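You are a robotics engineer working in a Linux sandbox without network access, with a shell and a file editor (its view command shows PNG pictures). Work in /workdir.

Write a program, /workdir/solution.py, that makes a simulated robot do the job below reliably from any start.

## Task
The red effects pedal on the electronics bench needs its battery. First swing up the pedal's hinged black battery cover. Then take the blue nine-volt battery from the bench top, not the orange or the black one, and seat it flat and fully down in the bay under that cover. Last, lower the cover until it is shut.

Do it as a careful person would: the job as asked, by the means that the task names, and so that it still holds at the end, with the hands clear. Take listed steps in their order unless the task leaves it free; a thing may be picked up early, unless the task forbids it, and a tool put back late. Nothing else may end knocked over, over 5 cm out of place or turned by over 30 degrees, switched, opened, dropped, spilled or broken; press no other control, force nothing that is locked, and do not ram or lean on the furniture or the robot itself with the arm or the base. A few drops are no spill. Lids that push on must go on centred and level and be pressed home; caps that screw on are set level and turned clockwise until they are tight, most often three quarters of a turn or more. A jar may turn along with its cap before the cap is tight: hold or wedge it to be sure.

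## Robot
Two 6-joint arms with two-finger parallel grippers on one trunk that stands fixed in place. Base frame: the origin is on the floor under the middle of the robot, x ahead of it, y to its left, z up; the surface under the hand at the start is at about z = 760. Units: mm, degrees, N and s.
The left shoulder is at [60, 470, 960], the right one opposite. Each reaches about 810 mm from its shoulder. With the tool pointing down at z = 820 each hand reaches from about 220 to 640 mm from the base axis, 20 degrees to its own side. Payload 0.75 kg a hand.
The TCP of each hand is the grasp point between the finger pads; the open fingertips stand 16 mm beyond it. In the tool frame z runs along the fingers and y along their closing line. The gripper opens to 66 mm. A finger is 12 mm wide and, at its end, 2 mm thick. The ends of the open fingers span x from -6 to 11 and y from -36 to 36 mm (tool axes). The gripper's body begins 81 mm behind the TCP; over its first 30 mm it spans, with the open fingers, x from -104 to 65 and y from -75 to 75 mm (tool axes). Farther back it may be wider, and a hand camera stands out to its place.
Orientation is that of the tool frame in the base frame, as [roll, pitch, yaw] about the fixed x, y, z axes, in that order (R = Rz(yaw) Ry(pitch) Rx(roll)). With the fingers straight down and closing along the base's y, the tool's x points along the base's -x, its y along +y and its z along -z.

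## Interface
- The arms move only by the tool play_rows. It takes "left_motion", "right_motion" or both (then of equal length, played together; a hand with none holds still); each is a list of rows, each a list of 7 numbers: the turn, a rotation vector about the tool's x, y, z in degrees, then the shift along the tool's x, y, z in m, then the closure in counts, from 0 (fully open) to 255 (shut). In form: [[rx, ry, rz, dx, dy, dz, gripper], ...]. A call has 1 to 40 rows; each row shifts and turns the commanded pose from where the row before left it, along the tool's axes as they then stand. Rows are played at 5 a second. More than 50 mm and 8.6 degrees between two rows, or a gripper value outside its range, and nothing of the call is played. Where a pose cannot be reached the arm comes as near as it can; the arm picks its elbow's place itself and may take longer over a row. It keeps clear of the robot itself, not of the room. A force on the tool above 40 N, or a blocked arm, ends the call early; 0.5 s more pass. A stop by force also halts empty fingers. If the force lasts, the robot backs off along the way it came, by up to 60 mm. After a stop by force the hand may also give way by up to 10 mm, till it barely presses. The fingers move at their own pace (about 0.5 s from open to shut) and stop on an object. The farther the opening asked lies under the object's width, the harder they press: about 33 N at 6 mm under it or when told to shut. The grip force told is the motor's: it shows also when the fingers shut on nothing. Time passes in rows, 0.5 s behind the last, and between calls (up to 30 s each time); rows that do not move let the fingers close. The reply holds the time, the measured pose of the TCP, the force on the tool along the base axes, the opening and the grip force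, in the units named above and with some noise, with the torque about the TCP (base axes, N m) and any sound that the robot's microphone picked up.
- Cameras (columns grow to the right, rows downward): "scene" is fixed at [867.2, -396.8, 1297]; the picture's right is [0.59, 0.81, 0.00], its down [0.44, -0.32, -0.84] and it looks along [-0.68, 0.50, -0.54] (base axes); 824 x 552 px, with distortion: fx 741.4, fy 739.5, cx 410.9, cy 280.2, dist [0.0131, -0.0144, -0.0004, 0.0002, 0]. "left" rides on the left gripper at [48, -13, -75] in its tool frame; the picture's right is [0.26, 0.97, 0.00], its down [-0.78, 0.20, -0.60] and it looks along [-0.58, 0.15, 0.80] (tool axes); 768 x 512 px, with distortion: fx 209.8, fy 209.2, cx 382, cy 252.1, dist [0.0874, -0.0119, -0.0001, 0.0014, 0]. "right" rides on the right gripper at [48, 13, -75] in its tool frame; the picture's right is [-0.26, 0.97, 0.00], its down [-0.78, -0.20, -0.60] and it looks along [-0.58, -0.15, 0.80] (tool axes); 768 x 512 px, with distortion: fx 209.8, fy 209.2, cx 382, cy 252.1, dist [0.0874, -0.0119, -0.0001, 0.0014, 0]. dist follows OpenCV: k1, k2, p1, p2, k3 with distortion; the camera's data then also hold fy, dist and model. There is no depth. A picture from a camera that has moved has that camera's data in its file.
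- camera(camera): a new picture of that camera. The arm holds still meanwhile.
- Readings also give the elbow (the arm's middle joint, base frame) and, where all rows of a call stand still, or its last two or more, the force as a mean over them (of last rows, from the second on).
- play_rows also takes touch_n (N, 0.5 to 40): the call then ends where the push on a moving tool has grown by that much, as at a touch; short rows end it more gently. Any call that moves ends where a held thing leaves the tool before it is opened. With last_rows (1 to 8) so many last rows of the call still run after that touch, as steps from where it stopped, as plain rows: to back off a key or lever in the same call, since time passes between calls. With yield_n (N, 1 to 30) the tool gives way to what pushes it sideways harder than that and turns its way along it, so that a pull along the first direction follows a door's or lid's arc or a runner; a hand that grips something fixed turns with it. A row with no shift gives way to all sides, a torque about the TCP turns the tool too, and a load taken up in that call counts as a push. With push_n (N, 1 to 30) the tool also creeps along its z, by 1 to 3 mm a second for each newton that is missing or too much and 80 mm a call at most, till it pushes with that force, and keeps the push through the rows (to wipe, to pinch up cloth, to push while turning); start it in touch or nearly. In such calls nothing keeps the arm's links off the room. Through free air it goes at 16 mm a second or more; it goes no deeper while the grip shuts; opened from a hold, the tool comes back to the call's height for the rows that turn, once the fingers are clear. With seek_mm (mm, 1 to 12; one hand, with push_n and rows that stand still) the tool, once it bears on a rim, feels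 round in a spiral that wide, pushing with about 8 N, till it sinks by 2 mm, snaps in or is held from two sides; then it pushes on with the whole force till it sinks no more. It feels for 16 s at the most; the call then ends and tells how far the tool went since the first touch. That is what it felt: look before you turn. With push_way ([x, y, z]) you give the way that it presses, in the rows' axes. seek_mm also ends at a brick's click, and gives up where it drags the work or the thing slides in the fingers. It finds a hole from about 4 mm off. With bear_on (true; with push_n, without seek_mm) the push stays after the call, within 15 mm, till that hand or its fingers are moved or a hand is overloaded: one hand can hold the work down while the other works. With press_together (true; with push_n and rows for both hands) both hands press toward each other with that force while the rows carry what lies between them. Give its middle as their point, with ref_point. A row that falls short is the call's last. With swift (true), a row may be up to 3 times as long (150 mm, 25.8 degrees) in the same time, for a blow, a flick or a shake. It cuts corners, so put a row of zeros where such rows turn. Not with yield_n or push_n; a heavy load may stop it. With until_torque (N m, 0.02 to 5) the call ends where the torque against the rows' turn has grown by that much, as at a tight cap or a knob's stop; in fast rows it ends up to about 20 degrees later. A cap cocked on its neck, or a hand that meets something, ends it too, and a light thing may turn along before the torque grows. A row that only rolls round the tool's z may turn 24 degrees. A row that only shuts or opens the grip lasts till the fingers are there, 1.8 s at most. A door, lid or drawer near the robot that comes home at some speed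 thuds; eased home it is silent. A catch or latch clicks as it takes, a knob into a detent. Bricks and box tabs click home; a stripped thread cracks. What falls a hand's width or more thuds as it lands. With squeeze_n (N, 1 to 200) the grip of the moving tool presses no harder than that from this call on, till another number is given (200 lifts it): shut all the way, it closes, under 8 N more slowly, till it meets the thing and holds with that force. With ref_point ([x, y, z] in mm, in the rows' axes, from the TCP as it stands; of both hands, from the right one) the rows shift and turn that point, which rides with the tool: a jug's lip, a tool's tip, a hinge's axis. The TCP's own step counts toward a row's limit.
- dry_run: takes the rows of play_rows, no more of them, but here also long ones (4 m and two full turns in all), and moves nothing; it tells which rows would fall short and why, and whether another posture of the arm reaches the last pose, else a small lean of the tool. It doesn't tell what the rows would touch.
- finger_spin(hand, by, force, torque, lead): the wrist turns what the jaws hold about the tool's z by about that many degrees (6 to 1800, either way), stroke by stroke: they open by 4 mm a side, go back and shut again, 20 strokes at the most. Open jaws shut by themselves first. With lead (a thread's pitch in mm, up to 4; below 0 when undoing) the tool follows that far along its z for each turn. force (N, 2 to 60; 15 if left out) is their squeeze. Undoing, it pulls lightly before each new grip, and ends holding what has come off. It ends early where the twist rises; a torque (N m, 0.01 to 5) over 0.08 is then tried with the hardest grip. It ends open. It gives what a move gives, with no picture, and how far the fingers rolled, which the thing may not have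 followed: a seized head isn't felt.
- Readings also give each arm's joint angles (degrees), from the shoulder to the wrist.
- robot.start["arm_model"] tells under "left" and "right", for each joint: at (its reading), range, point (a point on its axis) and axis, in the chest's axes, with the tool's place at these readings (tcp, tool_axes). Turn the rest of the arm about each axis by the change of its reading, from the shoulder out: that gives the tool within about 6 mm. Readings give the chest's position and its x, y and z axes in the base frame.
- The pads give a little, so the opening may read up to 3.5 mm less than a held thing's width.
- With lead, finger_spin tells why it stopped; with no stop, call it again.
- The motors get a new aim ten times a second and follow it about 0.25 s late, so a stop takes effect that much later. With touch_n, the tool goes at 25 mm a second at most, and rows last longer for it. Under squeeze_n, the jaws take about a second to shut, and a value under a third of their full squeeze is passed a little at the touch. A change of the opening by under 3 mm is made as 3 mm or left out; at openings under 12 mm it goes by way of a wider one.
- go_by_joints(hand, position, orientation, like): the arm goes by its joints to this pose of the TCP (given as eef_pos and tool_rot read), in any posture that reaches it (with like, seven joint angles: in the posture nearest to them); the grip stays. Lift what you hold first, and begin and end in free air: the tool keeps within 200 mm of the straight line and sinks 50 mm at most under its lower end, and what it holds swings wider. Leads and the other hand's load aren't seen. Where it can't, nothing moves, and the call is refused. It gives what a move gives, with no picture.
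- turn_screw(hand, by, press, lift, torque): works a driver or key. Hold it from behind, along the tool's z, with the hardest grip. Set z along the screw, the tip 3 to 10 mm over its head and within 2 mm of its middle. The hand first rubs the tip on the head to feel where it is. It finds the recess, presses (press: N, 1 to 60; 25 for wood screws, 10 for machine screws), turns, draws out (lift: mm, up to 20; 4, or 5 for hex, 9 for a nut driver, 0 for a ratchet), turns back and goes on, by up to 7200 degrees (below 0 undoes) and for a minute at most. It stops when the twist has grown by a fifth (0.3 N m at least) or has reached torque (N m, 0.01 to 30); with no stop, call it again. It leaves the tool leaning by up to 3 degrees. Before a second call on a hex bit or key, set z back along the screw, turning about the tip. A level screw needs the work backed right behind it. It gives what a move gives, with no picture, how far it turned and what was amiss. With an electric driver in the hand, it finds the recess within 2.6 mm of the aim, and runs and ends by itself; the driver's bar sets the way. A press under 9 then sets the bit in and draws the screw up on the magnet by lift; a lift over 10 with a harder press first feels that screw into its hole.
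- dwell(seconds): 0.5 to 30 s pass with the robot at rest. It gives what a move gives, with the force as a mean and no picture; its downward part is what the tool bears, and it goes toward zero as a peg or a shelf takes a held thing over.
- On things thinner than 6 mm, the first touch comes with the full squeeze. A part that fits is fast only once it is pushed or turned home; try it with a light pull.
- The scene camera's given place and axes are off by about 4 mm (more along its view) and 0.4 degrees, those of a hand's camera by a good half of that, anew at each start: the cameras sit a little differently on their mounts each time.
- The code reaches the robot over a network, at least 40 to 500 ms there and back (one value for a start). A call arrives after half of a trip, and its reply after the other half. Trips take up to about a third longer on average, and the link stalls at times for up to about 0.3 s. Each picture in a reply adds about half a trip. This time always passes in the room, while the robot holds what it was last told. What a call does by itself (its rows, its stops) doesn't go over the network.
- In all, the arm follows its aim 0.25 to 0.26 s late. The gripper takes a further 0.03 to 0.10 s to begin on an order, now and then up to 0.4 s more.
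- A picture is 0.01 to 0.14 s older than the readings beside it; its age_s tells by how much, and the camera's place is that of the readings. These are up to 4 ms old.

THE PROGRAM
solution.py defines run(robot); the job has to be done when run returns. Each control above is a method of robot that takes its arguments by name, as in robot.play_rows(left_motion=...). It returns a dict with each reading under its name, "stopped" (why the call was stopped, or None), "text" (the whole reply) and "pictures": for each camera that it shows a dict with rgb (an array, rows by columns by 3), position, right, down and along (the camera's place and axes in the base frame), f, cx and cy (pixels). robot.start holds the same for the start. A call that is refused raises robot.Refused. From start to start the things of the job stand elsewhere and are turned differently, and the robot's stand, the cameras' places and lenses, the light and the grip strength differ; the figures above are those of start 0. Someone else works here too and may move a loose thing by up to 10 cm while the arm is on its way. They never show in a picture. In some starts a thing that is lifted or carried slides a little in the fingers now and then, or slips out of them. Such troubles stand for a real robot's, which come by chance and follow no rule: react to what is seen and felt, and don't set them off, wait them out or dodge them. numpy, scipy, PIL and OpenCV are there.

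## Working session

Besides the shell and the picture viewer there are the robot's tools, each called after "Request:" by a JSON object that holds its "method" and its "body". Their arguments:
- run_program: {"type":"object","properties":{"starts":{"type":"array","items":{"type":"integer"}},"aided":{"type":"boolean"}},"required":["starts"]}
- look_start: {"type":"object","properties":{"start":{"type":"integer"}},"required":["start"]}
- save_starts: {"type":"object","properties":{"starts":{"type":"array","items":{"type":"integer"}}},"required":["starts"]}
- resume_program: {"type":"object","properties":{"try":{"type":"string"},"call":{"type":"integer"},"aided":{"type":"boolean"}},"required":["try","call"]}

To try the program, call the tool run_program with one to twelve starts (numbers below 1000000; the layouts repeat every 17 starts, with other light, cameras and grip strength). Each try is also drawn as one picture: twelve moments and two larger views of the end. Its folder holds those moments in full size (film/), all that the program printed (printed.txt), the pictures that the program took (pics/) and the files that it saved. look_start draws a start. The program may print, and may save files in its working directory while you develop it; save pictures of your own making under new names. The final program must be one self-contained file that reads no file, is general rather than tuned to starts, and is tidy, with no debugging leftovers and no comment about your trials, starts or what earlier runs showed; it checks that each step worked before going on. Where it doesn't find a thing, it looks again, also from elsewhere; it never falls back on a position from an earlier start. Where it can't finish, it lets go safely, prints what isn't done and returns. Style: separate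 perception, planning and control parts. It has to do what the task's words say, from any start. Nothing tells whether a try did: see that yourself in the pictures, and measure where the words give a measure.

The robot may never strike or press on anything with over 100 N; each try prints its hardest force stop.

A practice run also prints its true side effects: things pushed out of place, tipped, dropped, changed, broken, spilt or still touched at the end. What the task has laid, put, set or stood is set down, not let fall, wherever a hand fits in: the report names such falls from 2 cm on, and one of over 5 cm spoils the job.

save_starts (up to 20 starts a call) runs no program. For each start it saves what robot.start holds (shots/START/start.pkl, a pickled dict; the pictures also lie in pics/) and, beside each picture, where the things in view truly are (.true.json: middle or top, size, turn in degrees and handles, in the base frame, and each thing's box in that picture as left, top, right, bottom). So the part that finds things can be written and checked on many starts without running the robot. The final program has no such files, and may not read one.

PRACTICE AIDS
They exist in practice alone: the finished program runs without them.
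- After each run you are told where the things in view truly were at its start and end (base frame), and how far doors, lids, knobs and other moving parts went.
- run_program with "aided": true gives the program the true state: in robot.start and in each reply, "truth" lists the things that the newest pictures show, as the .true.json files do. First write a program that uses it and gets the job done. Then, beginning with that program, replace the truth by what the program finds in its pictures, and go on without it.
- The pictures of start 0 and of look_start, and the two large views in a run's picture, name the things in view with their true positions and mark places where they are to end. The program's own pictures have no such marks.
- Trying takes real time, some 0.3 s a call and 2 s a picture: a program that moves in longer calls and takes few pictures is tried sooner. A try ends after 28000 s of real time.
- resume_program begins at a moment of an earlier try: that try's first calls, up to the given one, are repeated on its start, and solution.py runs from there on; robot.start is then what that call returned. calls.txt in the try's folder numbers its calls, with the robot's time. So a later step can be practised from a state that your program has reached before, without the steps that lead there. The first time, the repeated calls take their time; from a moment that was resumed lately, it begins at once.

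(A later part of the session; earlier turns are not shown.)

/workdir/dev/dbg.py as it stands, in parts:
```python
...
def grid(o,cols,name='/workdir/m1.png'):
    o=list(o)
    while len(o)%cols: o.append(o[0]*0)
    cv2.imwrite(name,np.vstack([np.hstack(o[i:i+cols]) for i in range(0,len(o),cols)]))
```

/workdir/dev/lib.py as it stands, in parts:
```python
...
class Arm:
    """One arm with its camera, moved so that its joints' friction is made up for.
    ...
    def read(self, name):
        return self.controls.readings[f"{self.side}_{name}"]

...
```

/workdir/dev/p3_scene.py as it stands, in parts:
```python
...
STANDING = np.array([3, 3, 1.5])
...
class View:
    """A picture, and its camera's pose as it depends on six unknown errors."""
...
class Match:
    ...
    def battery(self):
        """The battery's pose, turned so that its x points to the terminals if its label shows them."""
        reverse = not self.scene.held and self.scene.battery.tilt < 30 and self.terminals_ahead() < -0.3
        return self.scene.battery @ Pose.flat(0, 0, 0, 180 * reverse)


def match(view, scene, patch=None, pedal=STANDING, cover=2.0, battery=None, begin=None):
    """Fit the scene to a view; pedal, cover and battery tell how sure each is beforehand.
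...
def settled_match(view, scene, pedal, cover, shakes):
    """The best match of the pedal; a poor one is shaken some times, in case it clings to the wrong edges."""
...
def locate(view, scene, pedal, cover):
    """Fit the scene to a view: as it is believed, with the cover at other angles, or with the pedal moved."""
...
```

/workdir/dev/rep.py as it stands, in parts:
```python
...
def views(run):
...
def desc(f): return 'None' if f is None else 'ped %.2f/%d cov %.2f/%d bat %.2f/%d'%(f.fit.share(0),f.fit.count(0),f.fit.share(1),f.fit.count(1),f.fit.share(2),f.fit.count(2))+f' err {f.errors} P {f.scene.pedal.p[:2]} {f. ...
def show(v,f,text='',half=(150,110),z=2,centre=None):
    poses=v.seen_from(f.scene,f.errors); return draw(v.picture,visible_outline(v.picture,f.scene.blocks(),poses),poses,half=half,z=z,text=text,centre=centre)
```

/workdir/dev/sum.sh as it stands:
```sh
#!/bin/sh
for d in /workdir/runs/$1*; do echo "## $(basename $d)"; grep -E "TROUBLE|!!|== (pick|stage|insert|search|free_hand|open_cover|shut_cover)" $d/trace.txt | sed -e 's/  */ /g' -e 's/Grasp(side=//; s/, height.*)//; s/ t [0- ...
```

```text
truly, at the start (base frame, mm): overdrive battery cover middle [521.0, -100.0, 802.0], turned to -0.0 degrees (shut 0.0, open 100.0); nine-volt battery middle [463.0, 15.0, 768.0], turned -40.0 degrees; overdrive battery bay top [527.0, -100.0, 778.0], turned -90.0 degrees; pick punch lever middle [555.0, -370.0, 903.0], turned to -0.0 degrees (shut 0.0, open 50.0); battery tester load button middle [514.0, 110.0, 792.0], slid to -0.0 (shut 0.0, open 3.0); battery tester middle [550.0, 110.0, 779.0], turned -90.0 degrees; celluloid strip middle [570.0, -235.0, 762.0], turned -84.0 degrees; celluloid strip middle [570.0, -235.0, 761.0], turned -90.0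 degrees; overdrive footswitch middle [584.0, -100.0, 810.0], slid to -0.0 (shut 0.0, open 3.0); second red patch lead plug middle [510.0, 243.0, 766.0], turned -179.0 degrees; overdrive level knob middle [616.0, -122.0, 813.0], turned to 135.0 degrees (shut 0.0, open 270.0); overdrive pedal middle [570.0, -100.0, 782.0], turned -90.0 degrees; nine-volt battery middle [585.0, 10.0, 768.0], turned -82.0 degrees; overdrive drive knob middle [616.0, -78.0, 813.0], turned to 67.5 degrees (shut 0.0, open 270.0); second blue patch lead plug middle [580.0, 233.0, 766.0], turned -179.0 degrees; metronome pendulum middle [544.0, -552.0, 884.0], turned to 0.0 degrees (shut -30.0, open 30.0)
truly, at the end (base frame, mm): overdrive battery cover middle [521.0, -97.0, 802.0], turned to -0.0 degrees (shut 0.0, open 100.0); nine-volt battery middle [527.0, -95.0, 786.0], turned -91.0 degrees; overdrive battery bay top [527.0, -97.0, 778.0], turned -92.0 degrees; pick punch lever middle [555.0, -370.0, 903.0], turned to -0.0 degrees (shut 0.0, open 50.0); second red patch lead plug middle [510.0, 243.0, 766.0], turned -179.0 degrees; battery tester load button middle [514.0, 110.0, 792.0], slid to -0.0 (shut 0.0, open 3.0); red patch lead middle [530.0, 410.0, 764.0]; celluloid strip middle [570.0, -235.0, 762.0], turned -84.0 degrees; celluloid strip middle [570.0, -235.0, 761.0], turned -90.0 degrees; second blue patch lead plug middle [580.0, 233.0, 766.0], turned -179.0 degrees; battery tester middle [550.0, 110.0, 779.0], turned -90.0 degrees; overdrive footswitch middle [584.0, -98.0, 810.0], slid to -0.0 (shut 0.0, open 3.0); metronome pendulum middle [544.0, -552.0, 884.0], turned to 0.0 degrees (shut -30.0, open 30.0); overdrive level knob middle [615.0, -121.0, 813.0], turned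 to 135.0 degrees (shut 0.0, open 270.0); overdrive pedal middle [570.0, -98.0, 782.0], turned -92.0 degrees; metronome catch middle [529.0, -511.0, 780.0], turned to -0.0 degrees (shut 0.0, open 48.0)
truly, parts that move: overdrive battery cover turns from 0 (shut) to 100 (open) degrees: -0 at the start, -0 to 93.4 on the way, -0 at the end; pick punch lever turns from 0 (shut) to 50 (open) degrees: -0 at the start, -0 to -0 on the way, -0 at the end; battery tester load button slides from 0 (shut) to 3 (open) mm: -0 at the start, -0 to -0 on the way, -0 at the end; overdrive footswitch slides from 0 (shut) to 3 (open) mm: -0 at the start, -0 to -0 on the way, -0 at the end; overdrive level knob turns from 0 (shut) to 270 (open) degrees: 135 at the start, 135 to 135 on the way, 135 at the end; overdrive drive knob turns from 0 (shut) to 270 (open) degrees: 67.5 at the start, 67.5 to 67.5 on the way, 67.5 at the end; metronome pendulum turns from -30 (shut) to 30 (open) degrees: 0 at the start, 0 to 0 on the way, 0 at the end; metronome catch turns from 0 (shut) to 48 (open) degrees: -0 at the start, -0 to -0 on the way, -0 at the end

start 124: the program ran to its end; ended at 195 s after 85 calls; force stops 0; side effects: none; picture: runs/029_start124/film.png
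truly, at the start (base frame, mm): overdrive battery cover middle [521.0, 0.0, 802.0], turned to -0.0 degrees (shut 0.0, open 100.0); nine-volt battery middle [458.0, 15.0, 768.0], turned -73.0 degrees; overdrive battery bay top [527.0, 0.0, 778.0], turned -90.0 degrees; battery tester load button middle [514.0, 210.0, 792.0], slid to -0.0 (shut 0.0, open 3.0); battery tester middle [550.0, 210.0, 779.0], turned -90.0 degrees; pick punch lever middle [555.0, -270.0, 903.0], turned to -0.0 degrees (shut 0.0, open 50.0); overdrive footswitch middle [584.0, 0.0, 810.0], slid to -0.0 (shut 0.0, open 3.0); nine-volt battery middle [585.0, 110.0, 768.0], turned -82.0 degrees; second red patch lead plug middle [510.0, 343.0, 766.0], turned -179.0 degrees; overdrive drive knob middle [616.0, 22.0, 813.0], turned to 67.5 degrees (shut 0.0, open 270.0); overdrive pedal middle [570.0, 0.0, 782.0], turned -90.0 degrees; overdrive level knob middle [616.0, -22.0, 813.0], turned to 135.0 degrees (shut 0.0, open 270.0); second blue patch lead plug middle [580.0, 333.0, 766.0], turned -179.0 degrees; celluloid strip middle [570.0, -135.0, 762.0], turned -84.0 degrees; celluloid strip middle [570.0, -135.0, 761.0], turned -90.0 degrees
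truly, at the end (base frame, mm): overdrive battery cover middle [522.0, -4.0, 802.0], turned to -0.0 degrees (shut 0.0, open 100.0); nine-volt battery middle [525.0, -4.0, 786.0], turned -90.0 degrees; overdrive battery bay top [527.0, -4.0, 778.0], turned -88.0 degrees; pick punch lever middle [555.0, -270.0, 903.0], turned to -0.0 degrees (shut 0.0, open 50.0); battery tester load button middle [514.0, 210.0, 792.0], slid to -0.0 (shut 0.0, open 3.0); second red patch lead plug middle [510.0, 343.0, 766.0], turned -179.0 degrees; metronome pendulum middle [544.0, -452.0, 884.0], turned to 0.0 degrees (shut -30.0, open 30.0); battery tester middle [550.0, 210.0, 779.0], turned -90.0 degrees; metronome catch middle [529.0, -411.0, 780.0], turned to -0.0 degrees (shut 0.0, open 48.0); second blue patch lead plug middle [580.0, 333.0, 766.0], turned -179.0 degrees; celluloid strip middle [570.0, -135.0, 762.0], turned -84.0 degrees; celluloid strip middle [570.0, -135.0, 761.0], turned -90.0 degrees; metronome middle [584.0, -459.0, 865.0], turned -100.0 degrees; nine-volt battery middle [585.0, 110.0, 768.0], turned -82.0 degrees; red patch lead middle [530.0, 510.0, 764.0]; overdrive footswitch middle [584.0, -2.0, 810.0], slid to -0.0 (shut 0.0, open 3.0)
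truly, parts that move: overdrive battery cover turns from 0 (shut) to 100 (open) degrees: -0 at the start, -0 to 95.3 on the way, -0 at the end; battery tester load button slides from 0 (shut) to 3 (open) mm: -0 at the start, -0 to -0 on the way, -0 at the end; pick punch lever turns from 0 (shut) to 50 (open) degrees: -0 at the start, -0 to -0 on the way, -0 at the end; overdrive footswitch slides from 0 (shut) to 3 (open) mm: -0 at the start, -0 to -0 on the way, -0 at the end; overdrive drive knob turns from 0 (shut) to 270 (open) degrees: 67.5 at the start, 67.5 to 67.5 on the way, 67.5 at the end; overdrive level knob turns from 0 (shut) to 270 (open) degrees: 135 at the start, 135 to 135 on the way, 135 at the end; metronome pendulum turns from -30 (shut) to 30 (open) degrees: 0 at the start, 0 to 0 on the way, 0 at the end; metronome tempo weight slides from 0 (shut) to 80 (open) mm: -0 at the start, -0 to -0 on the way, -0 at the end

start 125: the program ran to its end; ended at 264 s after 117 calls; force stops 0; side effects: none; picture: runs/029_start125/film.png
truly, at the start (base frame, mm): overdrive battery cover middle [521.0, -50.0, 802.0], turned to -0.0 degrees (shut 0.0, open 100.0); nine-volt battery middle [446.0, 28.0, 768.0], turned 62.0 degrees; overdrive battery bay top [527.0, -50.0, 778.0], turned -90.0 degrees; pick punch lever middle [555.0, -320.0, 903.0], turned to -0.0 degrees (shut 0.0, open 50.0); celluloid strip middle [570.0, -185.0, 762.0], turned -84.0 degrees; celluloid strip middle [570.0, -185.0, 761.0], turned -90.0 degrees; battery tester load button middle [514.0, 160.0, 792.0], slid to -0.0 (shut 0.0, open 3.0); overdrive footswitch middle [584.0, -50.0, 810.0], slid to -0.0 (shut 0.0, open 3.0); overdrive level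 knob middle [616.0, -72.0, 813.0], turned to 135.0 degrees (shut 0.0, open 270.0); overdrive pedal middle [570.0, -50.0, 782.0], turned -90.0 degrees; overdrive drive knob middle [616.0, -28.0, 813.0], turned to 67.5 degrees (shut 0.0, open 270.0); battery tester middle [550.0, 160.0, 779.0], turned -90.0 degrees; nine-volt battery middle [585.0, 60.0, 768.0], turned -82.0 degrees; second red patch lead plug middle [510.0, 293.0, 766.0], turned -179.0 degrees; wired jack plug middle [710.0, -195.0, 796.0], turned -90.0 degrees; metronome pendulum middle [544.0, -502.0, 884.0], turned to 0.0 degrees (shut -30.0, open 30.0)
truly, at the end (base frame, mm): overdrive battery cover middle [521.0, -48.0, 802.0], turned to -0.0 degrees (shut 0.0, open 100.0); nine-volt battery middle [526.0, -48.0, 786.0], turned -92.0 degrees; overdrive battery bay top [527.0, -48.0, 778.0], turned -91.0 degrees; pick punch lever middle [555.0, -320.0, 903.0], turned to -0.0 degrees (shut 0.0, open 50.0); second red patch lead plug middle [510.0, 293.0, 766.0], turned -179.0 degrees; battery tester load button middle [514.0, 160.0, 792.0], slid to -0.0 (shut 0.0, open 3.0); metronome pendulum middle [544.0, -502.0, 884.0], turned to 0.0 degrees (shut -30.0, open 30.0); battery tester middle [550.0, 160.0, 779.0], turned -90.0 degrees; second blue patch lead plug middle [580.0, 283.0, 766.0], turned -179.0 degrees; celluloid strip middle [570.0, -185.0, 762.0], turned -84.0 degrees; celluloid strip middle [570.0, -185.0, 761.0], turned -90.0 degrees; red patch lead middle [530.0, 460.0, 764.0]; overdrive footswitch middle [584.0, -49.0, 810.0], slid to -0.0 (shut 0.0, open 3.0); metronome middle [583.0, -509.0, 865.0], turned -100.0 degrees; overdrive level knob middle [616.0, -72.0, 813.0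], turned to 135.0 degrees (shut 0.0, open 270.0); overdrive pedal middle [570.0, -49.0, 782.0], turned -91.0 degrees
truly, parts that move: overdrive battery cover turns from 0 (shut) to 100 (open) degrees: -0 at the start, -0 to 96.1 on the way, -0 at the end; pick punch lever turns from 0 (shut) to 50 (open) degrees: -0 at the start, -0 to -0 on the way, -0 at the end; battery tester load button slides from 0 (shut) to 3 (open) mm: -0 at the start, -0 to -0 on the way, -0 at the end; overdrive footswitch slides from 0 (shut) to 3 (open) mm: -0 at the start, -0 to -0 on the way, -0 at the end; overdrive level knob turns from 0 (shut) to 270 (open) degrees: 135 at the start, 135 to 135 on the way, 135 at the end; overdrive drive knob turns from 0 (shut) to 270 (open) degrees: 67.5 at the start, 67.5 to 67.5 on the way, 67.5 at the end; metronome pendulum turns from -30 (shut) to 30 (open) degrees: 0 at the start, 0 to 0 on the way, 0 at the end; metronome catch turns from 0 (shut) to 48 (open) degrees: -0 at the start, -0 to -0 on the way, -0 at the end

start 126: the program ran to its end; ended at 259 s after 114 calls; force stops 0; side effects: none; picture: runs/029_start126/film.png
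truly, at the start (base frame, mm): overdrive battery cover middle [521.0, -100.0, 802.0], turned to -0.0 degrees (shut 0.0, open 100.0); nine-volt battery middle [416.0, -35.0, 768.0], turned 127.0 degrees; overdrive battery bay top [527.0, -100.0, 778.0], turned -90.0 degrees; battery tester load button middle [514.0, 110.0, 792.0], slid to -0.0 (shut 0.0, open 3.0); battery tester middle [550.0, 110.0, 779.0], turned -90.0 degrees; second red patch lead plug middle [510.0, 243.0, 766.0], turned -179.0 degrees; nine-volt battery middle [585.0, 10.0, 768.0], turned -82.0 degrees; overdrive footswitch middle [584.0, -100.0, 810.0], slid to -0.0 (shut 0.0, open 3.0); overdrive drive knob middle [616.0, -78.0, 813.0], turned to 67.5 degrees (shut 0.0, open 270.0); pick punch lever middle [555.0, -370.0, 903.0], turned to -0.0 degrees (shut 0.0, open 50.0); overdrive pedal middle [570.0, -100.0, 782.0], turned -90.0 degrees; second blue patch lead plug middle [580.0, 233.0, 766.0], turned -179.0 degrees; overdrive level knob middle [616.0, -122.0, 813.0], turned to 135.0 degrees (shut 0.0, open 270.0); vacuum tube middle [706.0, 90.0, 821.0], turned -90.0 degrees; vacuum tube middle [706.0, 40.0, 821.0], turned -90.0 degrees; vacuum tube middle [706.0, -10.0, 821.0], turned -90.0 degrees
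truly, at the end (base frame, mm): overdrive battery cover middle [518.0, -100.0, 802.0], turned to -0.0 degrees (shut 0.0, open 100.0); nine-volt battery middle [521.0, -99.0, 786.0], turned -88.0 degrees; overdrive battery bay top [524.0, -100.0, 778.0], turned -89.0 degrees; pick punch lever middle [555.0, -370.0, 903.0], turned to -0.0 degrees (shut 0.0, open 50.0); second red patch lead plug middle [510.0, 243.0, 766.0], turned -179.0 degrees; battery tester load button middle [514.0, 110.0, 792.0], slid to -0.0 (shut 0.0, open 3.0); celluloid strip middle [570.0, -235.0, 762.0], turned -84.0 degrees; celluloid strip middle [570.0, -235.0, 761.0], turned -90.0 degrees; red patch lead middle [530.0, 410.0, 764.0]; second blue patch lead plug middle [580.0, 233.0, 766.0], turned -179.0 degrees; battery tester middle [550.0, 110.0, 779.0], turned -90.0 degrees; metronome pendulum middle [544.0, -552.0, 884.0], turned to 0.0 degrees (shut -30.0, open 30.0); overdrive footswitch middle [581.0, -99.0, 810.0], slid to -0.0 (shut 0.0, open 3.0); metronome catch middle [529.0, -511.0, 780.0], turned to -0.0 degrees (shut 0.0, open 48.0); overdrive level knob middle [613.0, -120.0, 813.0], turned to 135.0 degrees (shut 0.0, open 270.0); overdrive pedal middle [567.0, -99.0, 782.0], turned -89.0 degrees
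truly, parts that move: overdrive battery cover turns from 0 (shut) to 100 (open) degrees: -0 at the start, -0 to 92.3 on the way, -0 at the end; battery tester load button slides from 0 (shut) to 3 (open) mm: -0 at the start, -0 to -0 on the way, -0 at the end; overdrive footswitch slides from 0 (shut) to 3 (open) mm: -0 at the start, -0 to -0 on the way, -0 at the end; overdrive drive knob turns from 0 (shut) to 270 (open) degrees: 67.5 at the start, 67.5 to 67.5 on the way, 67.5 at the end; pick punch lever turns from 0 (shut) to 50 (open) degrees: -0 at the start, -0 to -0 on the way, -0 at the end; overdrive level knob turns from 0 (shut) to 270 (open) degrees: 135 at the start, 135 to 135 on the way, 135 at the end; metronome catch turns from 0 (shut) to 48 (open) degrees: -0 at the start, -0 to -0 on the way, -0 at the end; metronome pendulum turns from -30 (shut) to 30 (open) degrees: 0 at the start, 0 to 0 on the way, 0 at the end

start 127: the program ran to its end; ended at 247 s after 88 calls; force stops 0; side effects: none; picture: runs/029_start127/film.png
truly, at the start (base frame, mm): overdrive battery cover middle [521.0, -50.0, 802.0], turned to -0.0 degrees (shut 0.0, open 100.0); nine-volt battery middle [428.0, 110.0, 768.0], turned -47.0 degrees; overdrive battery bay top [527.0, -50.0, 778.0], turned -90.0 degrees; pick punch lever middle [555.0, -320.0, 903.0], turned to -0.0 degrees (shut 0.0, open 50.0); overdrive footswitch middle [584.0, -50.0, 810.0], slid to -0.0 (shut 0.0, open 3.0); celluloid strip middle [570.0, -185.0, 762.0], turned -84.0 degrees; celluloid strip middle [570.0, -185.0, 761.0], turned -90.0 degrees; overdrive pedal middle [570.0, -50.0, 782.0], turned -90.0 degrees; overdrive level knob middle [616.0, -72.0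, 813.0], turned to 135.0 degrees (shut 0.0, open 270.0); overdrive drive knob middle [616.0, -28.0, 813.0], turned to 67.5 degrees (shut 0.0, open 270.0); battery tester load button middle [514.0, 160.0, 792.0], slid to -0.0 (shut 0.0, open 3.0); battery tester middle [550.0, 160.0, 779.0], turned -90.0 degrees; nine-volt battery middle [585.0, 60.0, 768.0], turned -82.0 degrees; second red patch lead plug middle [510.0, 293.0, 766.0], turned -179.0 degrees; wired jack plug middle [710.0, -194.0, 796.0], turned -90.0 degrees
truly, at the end (base frame, mm): overdrive battery cover middle [522.0, -50.0, 802.0], turned to -0.0 degrees (shut 0.0, open 100.0); nine-volt battery middle [527.0, -52.0, 786.0], turned -88.0 degrees; overdrive battery bay top [528.0, -50.0, 778.0], turned -89.0 degrees; pick punch lever middle [555.0, -320.0, 903.0], turned to -0.0 degrees (shut 0.0, open 50.0); second red patch lead plug middle [510.0, 293.0, 766.0], turned -179.0 degrees; battery tester load button middle [514.0, 160.0, 792.0], slid to -0.0 (shut 0.0, open 3.0); metronome pendulum middle [544.0, -502.0, 884.0], turned to 0.0 degrees (shut -30.0, open 30.0); battery tester middle [550.0, 160.0, 779.0], turned -90.0 degrees; metronome catch middle [529.0, -461.0, 780.0], turned to -0.0 degrees (shut 0.0, open 48.0); celluloid strip middle [570.0, -185.0, 762.0], turned -84.0 degrees; celluloid strip middle [570.0, -185.0, 761.0], turned -90.0 degrees; second blue patch lead plug middle [580.0, 283.0, 766.0], turned -179.0 degrees; red patch lead middle [530.0, 460.0, 764.0]; overdrive footswitch middle [585.0, -49.0, 810.0], slid to -0.0 (shut 0.0, open 3.0); metronome middle [584.0, -509.0, 865.0], turned -100.0 degrees; overdrive level knob middle [617.0, -71.0, 813.0], turned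 to 135.0 degrees (shut 0.0, open 270.0)
truly, parts that move: overdrive battery cover turns from 0 (shut) to 100 (open) degrees: -0 at the start, -0 to 96.7 on the way, -0 at the end; pick punch lever turns from 0 (shut) to 50 (open) degrees: -0 at the start, -0 to -0 on the way, -0 at the end; overdrive footswitch slides from 0 (shut) to 3 (open) mm: -0 at the start, -0 to -0 on the way, -0 at the end; overdrive level knob turns from 0 (shut) to 270 (open) degrees: 135 at the start, 135 to 135 on the way, 135 at the end; overdrive drive knob turns from 0 (shut) to 270 (open) degrees: 67.5 at the start, 67.5 to 67.5 on the way, 67.5 at the end; battery tester load button slides from 0 (shut) to 3 (open) mm: -0 at the start, -0 to -0 on the way, -0 at the end; metronome pendulum turns from -30 (shut) to 30 (open) degrees: 0 at the start, 0 to 0 on the way, 0 at the end; metronome tempo weight slides from 0 (shut) to 80 (open) mm: -0 at the start, -0 to -0 on the way, -0 at the end

start 128: the program ran to its end; ended at 256 s after 111 calls; force stops 1, the hardest at 40 N; side effects: none; picture: runs/029_start128/film.png
truly, at the start (base frame, mm): overdrive battery cover middle [571.0, 0.0, 802.0], turned to -0.0 degrees (shut 0.0, open 100.0); nine-volt battery middle [493.0, 30.0, 768.0], turned 138.0 degrees; overdrive battery bay top [577.0, 0.0, 778.0], turned -90.0 degrees; pick punch lever middle [605.0, -270.0, 903.0], turned to -0.0 degrees (shut 0.0, open 50.0); battery tester load button middle [564.0, 210.0, 792.0], slid to -0.0 (shut 0.0, open 3.0); overdrive footswitch middle [634.0, 0.0, 810.0], slid to -0.0 (shut 0.0, open 3.0); celluloid strip middle [620.0, -135.0, 762.0], turned -84.0 degrees; celluloid strip middle [620.0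, -135.0, 761.0], turned -90.0 degrees; battery tester middle [600.0, 210.0, 779.0], turned -90.0 degrees; overdrive pedal middle [620.0, 0.0, 782.0], turned -90.0 degrees; overdrive level knob middle [666.0, -22.0, 813.0], turned to 135.0 degrees (shut 0.0, open 270.0); overdrive drive knob middle [666.0, 22.0, 813.0], turned to 67.5 degrees (shut 0.0, open 270.0); nine-volt battery middle [635.0, 110.0, 768.0], turned -82.0 degrees; second red patch lead plug middle [560.0, 343.0, 766.0], turned -179.0 degrees
truly, at the end (base frame, mm): overdrive battery cover middle [572.0, 3.0, 802.0], turned to -0.0 degrees (shut 0.0, open 100.0); nine-volt battery middle [577.0, 3.0, 786.0], turned -91.0 degrees; overdrive battery bay top [578.0, 3.0, 778.0], turned -92.0 degrees; pick punch lever middle [605.0, -270.0, 903.0], turned to -0.0 degrees (shut 0.0, open 50.0); battery tester load button middle [564.0, 210.0, 792.0], slid to -0.0 (shut 0.0, open 3.0); second red patch lead plug middle [560.0, 343.0, 766.0], turned -179.0 degrees; metronome pendulum middle [594.0, -452.0, 884.0], turned to 0.0 degrees (shut -30.0, open 30.0); metronome tempo weight middle [591.0, -451.0, 873.0], slid to -0.0 (shut 0.0, open 80.0); battery tester middle [600.0, 210.0, 779.0], turned -90.0 degrees; metronome catch middle [579.0, -411.0, 780.0], turned to -0.0 degrees (shut 0.0, open 48.0); second blue patch lead plug middle [630.0, 333.0, 766.0], turned -179.0 degrees; celluloid strip middle [620.0, -135.0, 762.0], turned -84.0 degrees; celluloid strip middle [620.0, -135.0, 761.0], turned -90.0 degrees; metronome middle [634.0, -459.0, 865.0], turned -100.0 degrees; red patch lead middle [580.0, 510.0, 764.0]; nine-volt battery middle [635.0, 110.0, 768.0], turned -82.0 degrees
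truly, parts that move: overdrive battery cover turns from 0 (shut) to 100 (open) degrees: -0 at the start, -0 to 95.9 on the way, -0 at the end; pick punch lever turns from 0 (shut) to 50 (open) degrees: -0 at the start, -0 to -0 on the way, -0 at the end; battery tester load button slides from 0 (shut) to 3 (open) mm: -0 at the start, -0 to -0 on the way, -0 at the end; overdrive footswitch slides from 0 (shut) to 3 (open) mm: -0 at the start, -0 to -0 on the way, -0 at the end; overdrive level knob turns from 0 (shut) to 270 (open) degrees: 135 at the start, 135 to 135 on the way, 135 at the end; overdrive drive knob turns from 0 (shut) to 270 (open) degrees: 67.5 at the start, 67.5 to 67.5 on the way, 67.5 at the end; metronome pendulum turns from -30 (shut) to 30 (open) degrees: 0 at the start, 0 to 0 on the way, 0 at the end; metronome catch turns from 0 (shut) to 48 (open) degrees: -0 at the start, -0 to -0 on the way, -0 at the end

start 129: the program ran to its end; ended at 311 s after 110 calls; force stops 0; side effects: none; picture: runs/029_start129/film.png
truly, at the start (base frame, mm): overdrive battery cover middle [521.0, -50.0, 802.0], turned to -0.0 degrees (shut 0.0, open 100.0); nine-volt battery middle [419.0, 75.0, 768.0], turned 129.0 degrees; overdrive battery bay top [527.0, -50.0, 778.0], turned -90.0 degrees; pick punch lever middle [555.0, -320.0, 903.0], turned to -0.0 degrees (shut 0.0, open 50.0); celluloid strip middle [570.0, -185.0, 762.0], turned -84.0 degrees; celluloid strip middle [570.0, -185.0, 761.0], turned -90.0 degrees; overdrive footswitch middle [584.0, -50.0, 810.0], slid to -0.0 (shut 0.0, open 3.0); battery tester load button middle [514.0, 160.0, 792.0], slid to -0.0 (shut 0.0, open 3.0); overdrive level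 knob middle [616.0, -72.0, 813.0], turned to 135.0 degrees (shut 0.0, open 270.0); overdrive pedal middle [570.0, -50.0, 782.0], turned -90.0 degrees; overdrive drive knob middle [616.0, -28.0, 813.0], turned to 67.5 degrees (shut 0.0, open 270.0); battery tester middle [550.0, 160.0, 779.0], turned -90.0 degrees; second red patch lead plug middle [510.0, 293.0, 766.0], turned -179.0 degrees; nine-volt battery middle [585.0, 60.0, 768.0], turned -82.0 degrees; wired jack plug middle [710.0, -195.0, 796.0], turned -90.0 degrees; metronome pendulum middle [544.0, -502.0, 884.0], turned to 0.0 degrees (shut -30.0, open 30.0)
truly, at the end (base frame, mm): overdrive battery cover middle [522.0, -51.0, 802.0], turned to -0.0 degrees (shut 0.0, open 100.0); nine-volt battery middle [526.0, -51.0, 786.0], turned -88.0 degrees; overdrive battery bay top [527.0, -51.0, 778.0], turned -89.0 degrees; pick punch lever middle [555.0, -320.0, 903.0], turned to -0.0 degrees (shut 0.0, open 50.0); second red patch lead plug middle [510.0, 293.0, 766.0], turned -179.0 degrees; battery tester load button middle [514.0, 160.0, 792.0], slid to -0.0 (shut 0.0, open 3.0); metronome pendulum middle [544.0, -502.0, 884.0], turned to 0.0 degrees (shut -30.0, open 30.0); battery tester middle [550.0, 160.0, 779.0], turned -90.0 degrees; celluloid strip middle [570.0, -185.0, 762.0], turned -84.0 degrees; celluloid strip middle [570.0, -185.0, 761.0], turned -90.0 degrees; second blue patch lead plug middle [580.0, 283.0, 766.0], turned -179.0 degrees; red patch lead middle [530.0, 460.0, 764.0]; overdrive footswitch middle [584.0, -50.0, 810.0], slid to -0.0 (shut 0.0, open 3.0); metronome middle [583.0, -509.0, 865.0], turned -100.0 degrees; overdrive level knob middle [617.0, -71.0, 813.0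], turned to 135.0 degrees (shut 0.0, open 270.0); overdrive pedal middle [570.0, -50.0, 782.0], turned -89.0 degrees
truly, parts that move: overdrive battery cover turns from 0 (shut) to 100 (open) degrees: -0 at the start, -0 to 95.2 on the way, -0 at the end; pick punch lever turns from 0 (shut) to 50 (open) degrees: -0 at the start, -0 to -0 on the way, -0 at the end; overdrive footswitch slides from 0 (shut) to 3 (open) mm: -0 at the start, -0 to -0 on the way, -0 at the end; battery tester load button slides from 0 (shut) to 3 (open) mm: -0 at the start, -0 to -0 on the way, -0 at the end; overdrive level knob turns from 0 (shut) to 270 (open) degrees: 135 at the start, 135 to 135 on the way, 135 at the end; overdrive drive knob turns from 0 (shut) to 270 (open) degrees: 67.5 at the start, 67.5 to 67.5 on the way, 67.5 at the end; metronome pendulum turns from -30 (shut) to 30 (open) degrees: 0 at the start, 0 to 0 on the way, 0 at the end; metronome tempo weight slides from 0 (shut) to 80 (open) mm: -0 at the start, -0 to -0 on the way, -0 at the end

start 130: the program ran to its end; ended at 329 s after 129 calls; force stops 0; side effects: none; picture: runs/029_start130/film.png
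truly, at the start (base frame, mm): overdrive battery cover middle [521.0, -100.0, 802.0], turned to -0.0 degrees (shut 0.0, open 100.0); nine-volt battery middle [411.0, 34.0, 768.0], turned 163.0 degrees; overdrive battery bay top [527.0, -100.0, 778.0], turned -90.0 degrees; pick punch lever middle [555.0, -370.0, 903.0], turned to -0.0 degrees (shut 0.0, open 50.0); overdrive footswitch middle [584.0, -100.0, 810.0], slid to -0.0 (shut 0.0, open 3.0); celluloid strip middle [570.0, -235.0, 762.0], turned -84.0 degrees; celluloid strip middle [570.0, -235.0, 761.0], turned -90.0 degrees; overdrive level knob middle [616.0, -122.0, 813.0], turned to 135.0 degrees (shut 0.0, open 270.0); battery tester load button middle [514.0, 110.0, 792.0], slid to -0.0 (shut 0.0, open 3.0); overdrive pedal middle [570.0, -100.0, 782.0], turned -90.0 degrees; overdrive drive knob middle [616.0, -78.0, 813.0], turned to 67.5 degrees (shut 0.0, open 270.0); battery tester middle [550.0, 110.0, 779.0], turned -90.0 degrees; second red patch lead plug middle [510.0, 243.0, 766.0], turned -179.0 degrees; metronome pendulum middle [544.0, -552.0, 884.0], turned to 0.0 degrees (shut -30.0, open 30.0); nine-volt battery middle [585.0, 10.0, 768.0], turned -82.0 degrees; wired jack plug middle [710.0, -245.0, 796.0], turned -90.0 degrees
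truly, at the end (base frame, mm): overdrive battery cover middle [521.0, -101.0, 802.0], turned to -0.0 degrees (shut 0.0, open 100.0); nine-volt battery middle [527.0, -100.0, 786.0], turned -88.0 degrees; overdrive battery bay top [527.0, -101.0, 778.0], turned -88.0 degrees; pick punch lever middle [555.0, -370.0, 903.0], turned to -0.0 degrees (shut 0.0, open 50.0); second red patch lead plug middle [510.0, 243.0, 766.0], turned -179.0 degrees; battery tester load button middle [514.0, 110.0, 792.0], slid to -0.0 (shut 0.0, open 3.0); celluloid strip middle [570.0, -235.0, 762.0], turned -84.0 degrees; red patch lead middle [530.0, 410.0, 764.0]; celluloid strip middle [570.0, -235.0, 761.0], turned -90.0 degrees; second blue patch lead plug middle [580.0, 233.0, 766.0], turned -179.0 degrees; battery tester middle [550.0, 110.0, 779.0], turned -90.0 degrees; overdrive footswitch middle [584.0, -99.0, 810.0], slid to -0.0 (shut 0.0, open 3.0); metronome pendulum middle [544.0, -552.0, 884.0], turned to 0.0 degrees (shut -30.0, open 30.0); overdrive level knob middle [617.0, -120.0, 813.0], turned to 135.0 degrees (shut 0.0, open 270.0); overdrive pedal middle [570.0, -100.0, 782.0], turned -88.0 degrees; blue patch lead middle [600.0, 400.0, 764.0]
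truly, parts that move: overdrive battery cover turns from 0 (shut) to 100 (open) degrees: -0 at the start, -0 to 94.2 on the way, -0 at the end; pick punch lever turns from 0 (shut) to 50 (open) degrees: -0 at the start, -0 to -0 on the way, -0 at the end; overdrive footswitch slides from 0 (shut) to 3 (open) mm: -0 at the start, -0 to -0 on the way, -0 at the end; overdrive level knob turns from 0 (shut) to 270 (open) degrees: 135 at the start, 135 to 135 on the way, 135 at the end; battery tester load button slides from 0 (shut) to 3 (open) mm: -0 at the start, -0 to -0 on the way, -0 at the end; overdrive drive knob turns from 0 (shut) to 270 (open) degrees: 67.5 at the start, 67.5 to 67.5 on the way, 67.5 at the end; metronome pendulum turns from -30 (shut) to 30 (open) degrees: 0 at the start, 0 to 0 on the way, 0 at the end; metronome catch turns from 0 (shut) to 48 (open) degrees: -0 at the start, -0 to -0 on the way, -0 at the end

start 131: the program ran to its end; ended at 304 s after 125 calls; force stops 0; side effects: none; picture: runs/029_start131/film.png
truly, at the start (base frame, mm): overdrive battery cover middle [521.0, -100.0, 802.0], turned to -0.0 degrees (shut 0.0, open 100.0); nine-volt battery middle [427.0, 39.0, 768.0], turned 42.0 degrees; overdrive battery bay top [527.0, -100.0, 778.0], turned -90.0 degrees; pick punch lever middle [555.0, -370.0, 903.0], turned to -0.0 degrees (shut 0.0, open 50.0); battery tester load button middle [514.0, 110.0, 792.0], slid to -0.0 (shut 0.0, open 3.0); battery tester middle [550.0, 110.0, 779.0], turned -90.0 degrees; celluloid strip middle [570.0, -235.0, 762.0], turned -84.0 degrees; second red patch lead plug middle [510.0, 243.0, 766.0], turned -179.0 degrees; celluloid strip middle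 [570.0, -235.0, 761.0], turned -90.0 degrees; overdrive footswitch middle [584.0, -100.0, 810.0], slid to -0.0 (shut 0.0, open 3.0); overdrive level knob middle [616.0, -122.0, 813.0], turned to 135.0 degrees (shut 0.0, open 270.0); overdrive pedal middle [570.0, -100.0, 782.0], turned -90.0 degrees; nine-volt battery middle [585.0, 10.0, 768.0], turned -82.0 degrees; overdrive drive knob middle [616.0, -78.0, 813.0], turned to 67.5 degrees (shut 0.0, open 270.0); second blue patch lead plug middle [580.0, 233.0, 766.0], turned -179.0 degrees; metronome pendulum middle [544.0, -552.0, 884.0], turned to 0.0 degrees (shut -30.0, open 30.0)
truly, at the end (base frame, mm): overdrive battery cover middle [522.0, -106.0, 802.0], turned to -0.0 degrees (shut 0.0, open 100.0); nine-volt battery middle [528.0, -106.0, 786.0], turned -85.0 degrees; overdrive battery bay top [528.0, -106.0, 778.0], turned -86.0 degrees; pick punch lever middle [555.0, -370.0, 903.0], turned to -0.0 degrees (shut 0.0, open 50.0); second red patch lead plug middle [510.0, 243.0, 766.0], turned -179.0 degrees; battery tester load button middle [514.0, 110.0, 792.0], slid to -0.0 (shut 0.0, open 3.0); red patch lead middle [530.0, 410.0, 764.0]; celluloid strip middle [570.0, -235.0, 762.0], turned -84.0 degrees; celluloid strip middle [570.0, -235.0, 761.0], turned -90.0 degrees; second blue patch lead plug middle [580.0, 233.0, 766.0], turned -179.0 degrees; battery tester middle [550.0, 110.0, 779.0], turned -90.0 degrees; overdrive footswitch middle [585.0, -102.0, 810.0], slid to -0.0 (shut 0.0, open 3.0); metronome pendulum middle [544.0, -552.0, 884.0], turned to 0.0 degrees (shut -30.0, open 30.0); metronome tempo weight middle [541.0, -551.0, 873.0], slid to -0.0 (shut 0.0, open 80.0); overdrive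 pedal middle [571.0, -103.0, 782.0], turned -86.0 degrees; overdrive level knob middle [618.0, -121.0, 813.0], turned to 135.0 degrees (shut 0.0, open 270.0)
truly, parts that move: overdrive battery cover turns from 0 (shut) to 100 (open) degrees: -0 at the start, -0 to 95.7 on the way, -0 at the end; pick punch lever turns from 0 (shut) to 50 (open) degrees: -0 at the start, -0 to -0 on the way, -0 at the end; battery tester load button slides from 0 (shut) to 3 (open) mm: -0 at the start, -0 to -0 on the way, -0 at the end; overdrive footswitch slides from 0 (shut) to 3 (open) mm: -0 at the start, -0 to -0 on the way, -0 at the end; overdrive level knob turns from 0 (shut) to 270 (open) degrees: 135 at the start, 135 to 135 on the way, 135 at the end; overdrive drive knob turns from 0 (shut) to 270 (open) degrees: 67.5 at the start, 67.5 to 67.5 on the way, 67.5 at the end; metronome pendulum turns from -30 (shut) to 30 (open) degrees: 0 at the start, 0 to 0 on the way, 0 at the end; metronome tempo weight slides from 0 (shut) to 80 (open) mm: -0 at the start, -0 to -0 on the way, -0 at the end
```

```bash
cd /workdir/dev; ./sum.sh 029; cat /workdir/runs/029*/printed.txt | head; cat > tl.py <<'E'
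exec(open('rep.py').read())
V=views('025_start102'); v,S,e=V[75]()
print(S.cover,S.battery and S.battery.p,e['opening'],e['doubt'])
d=np.minimum(Arm.LEAST_DOUBT*(1+92/30),Arm.MOST_DOUBT); v=View(v.picture,v.camera_at,d)
a=settled_match(v,S,STANDING,2.,12); b=locate(v,S,STANDING,2.)
print(desc(a)); print(desc(b))
c=match(v,S,None,STANDING*1e-3,1e-3); 
grid([show(v,a,'settled',half=(200,150)),show(v,b,'locate',half=(200,150))],2)
E
OMP_NUM_THREADS=1 python3 tl.py
```

```text
## 029_start104
[0] open_cover [22] !!  stopped in row 4 (left hand): the arm was blocked  [23] !!  stopped in row 5 (left hand): the arm was blocked  [41] pick 'left', q0, t25 [50] stage (([433.8, -4.9, 768.5]), -89) [60] pick 'right', q1, t25 [77] insert -0.0 [94] shut_cover [105] !!  click'] 
  pry pulses 4; press -17.
## 029_start116
[0] open_cover [35] pick 'right', q3, t15 [45] stage (([393. , -42.6, 768.5]), -121) [46] !!  stopped in row 35 (right hand): the held thing left the tool [46] TROUBLE the right arm was stopped on its way [46] free_hand [53] search find_battery battery [56] pick 'right', q1, t25 [65] insert -0.0 [82] shut_cover [91] !!  click'] 
  pry pulses 3; press -11.
## 029_start117
[0] open_cover [40] pick 'right', q1, t25 [51] insert -0.0 [67] shut_cover [77] !!  click'] 
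  pry pulses 3; press -17.
## 029_start121
[0] open_cover [40] pick 'left', q0, t25 [50] stage (([385.2, -9.4, 768.5]), -88) [60] pick 'right', q1, t25 [72] insert -0.0 [90] shut_cover [101] !!  click'] 
  pry pulses 3; press -17.
## 029_start124
[0] open_cover [39] pick 'right', q1, t35 [50] insert -0.0 [68] shut_cover [78] !!  click'] 
  pry pulses 3; press -17.
## 029_start125
[0] open_cover [41] pick 'left', q3, t15 [51] stage (([388.1, 8.5, 768.5]), -61) [62] pick 'right', q1, t25 [65] TROUBLE the battery has moved [65] free_hand [67] pick 'right', q1, t25 [78] insert -0.0 [99] shut_cover [109] !!  click'] 
  pry pulses 4; press -11.
## 029_start126
[0] open_cover [20] !!  stopped in row 4 (left hand): the arm was blocked  [41] pick 'right', q2, t5 [56] stage (([436.6, -94. , 768.5]), -120) [66] pick 'right', q1, t25 [76] insert -0.0 [94] shut_cover [106] !!  click'] 
  pry pulses 4; press -24.
## 029_start127
[0] open_cover [16] !!  stopped in row 4 (left hand): the arm was blocked  [40] pick 'right', q1, t35 [52] insert -0.0 [69] shut_cover [80] !!  click'] 
  pry pulses 4; press -24.
## 029_start128
[0] open_cover [17] !!  stopped in row 4 (right hand): the arm was blocked  [18] !!  stopped in row 7 (right hand): the force on the tool passed its limit at 40 N  [35] pick 'right', q3, t25 [47] stage (([437.1, -43.8, 768.5]), -121) [60] pick 'left', q1, t55 [72] insert 0.0 [92] shut_cover [103] !!  click'] 
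  pry pulses 3; press -17.
## 029_start129
[0] open_cover [17] !!  stopped in row 4 (left hand): the arm was blocked  [19] !!  stopped in row 6 (left hand): the arm was blocked  [37] pick 'left', q1, t5 [47] stage (([388.3, -5.2, 768.5]), -88) [61] pick 'right', q1, t25 [73] insert -0.0 [92] shut_cover [102] !!  click'] 
  pry pulses 4; press -17.
## 029_start130
[0] open_cover [40] pick 'left', q1, t15 [51] stage (([379.5, -56. , 768.5]), -119) [61] pick 'right', q1, t25 [72] insert -0.0 [73] !!  stopped in row 6 (right hand): the held thing left the tool [73] TROUBLE the right arm was stopped on its way [73] free_hand [79] search find_battery battery [82] pick 'right', q1, t25 [93] insert -0.0 [111] shut_cover [121] !!  click'] 
  pry pulses 3; press -17.
## 029_start131
[0] open_cover [32] !!  stopped in row 4 (left hand): the arm was blocked  [51] pick 'left', q0, t25 [63] stage (([381.5, -66.5, 768.5]), -86) [74] pick 'right', q1, t25 [89] insert -0.0 [105] shut_cover [117] !!  click'] 
  pry pulses 3; press -32.
95.16673387227024 [453.2  54.3 768.5] 65.9 [0.2 0.3 0.4 0.6 0.6 0.6]
ped 0.54/107 cov 0.67/8 bat 0.91/58 err [-0.6  0.1  0.5 -1.2 -0.8  1.4] P [555.5 -61.3] -0.7 cover 95.6 sur 1.2
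ped 0.54/107 cov 0.67/8 bat 0.91/58 err [-0.6  0.1  0.5 -1.2 -0.8  1.4] P [555.5 -61.3] -0.7 cover 95.6 sur 1.2
```

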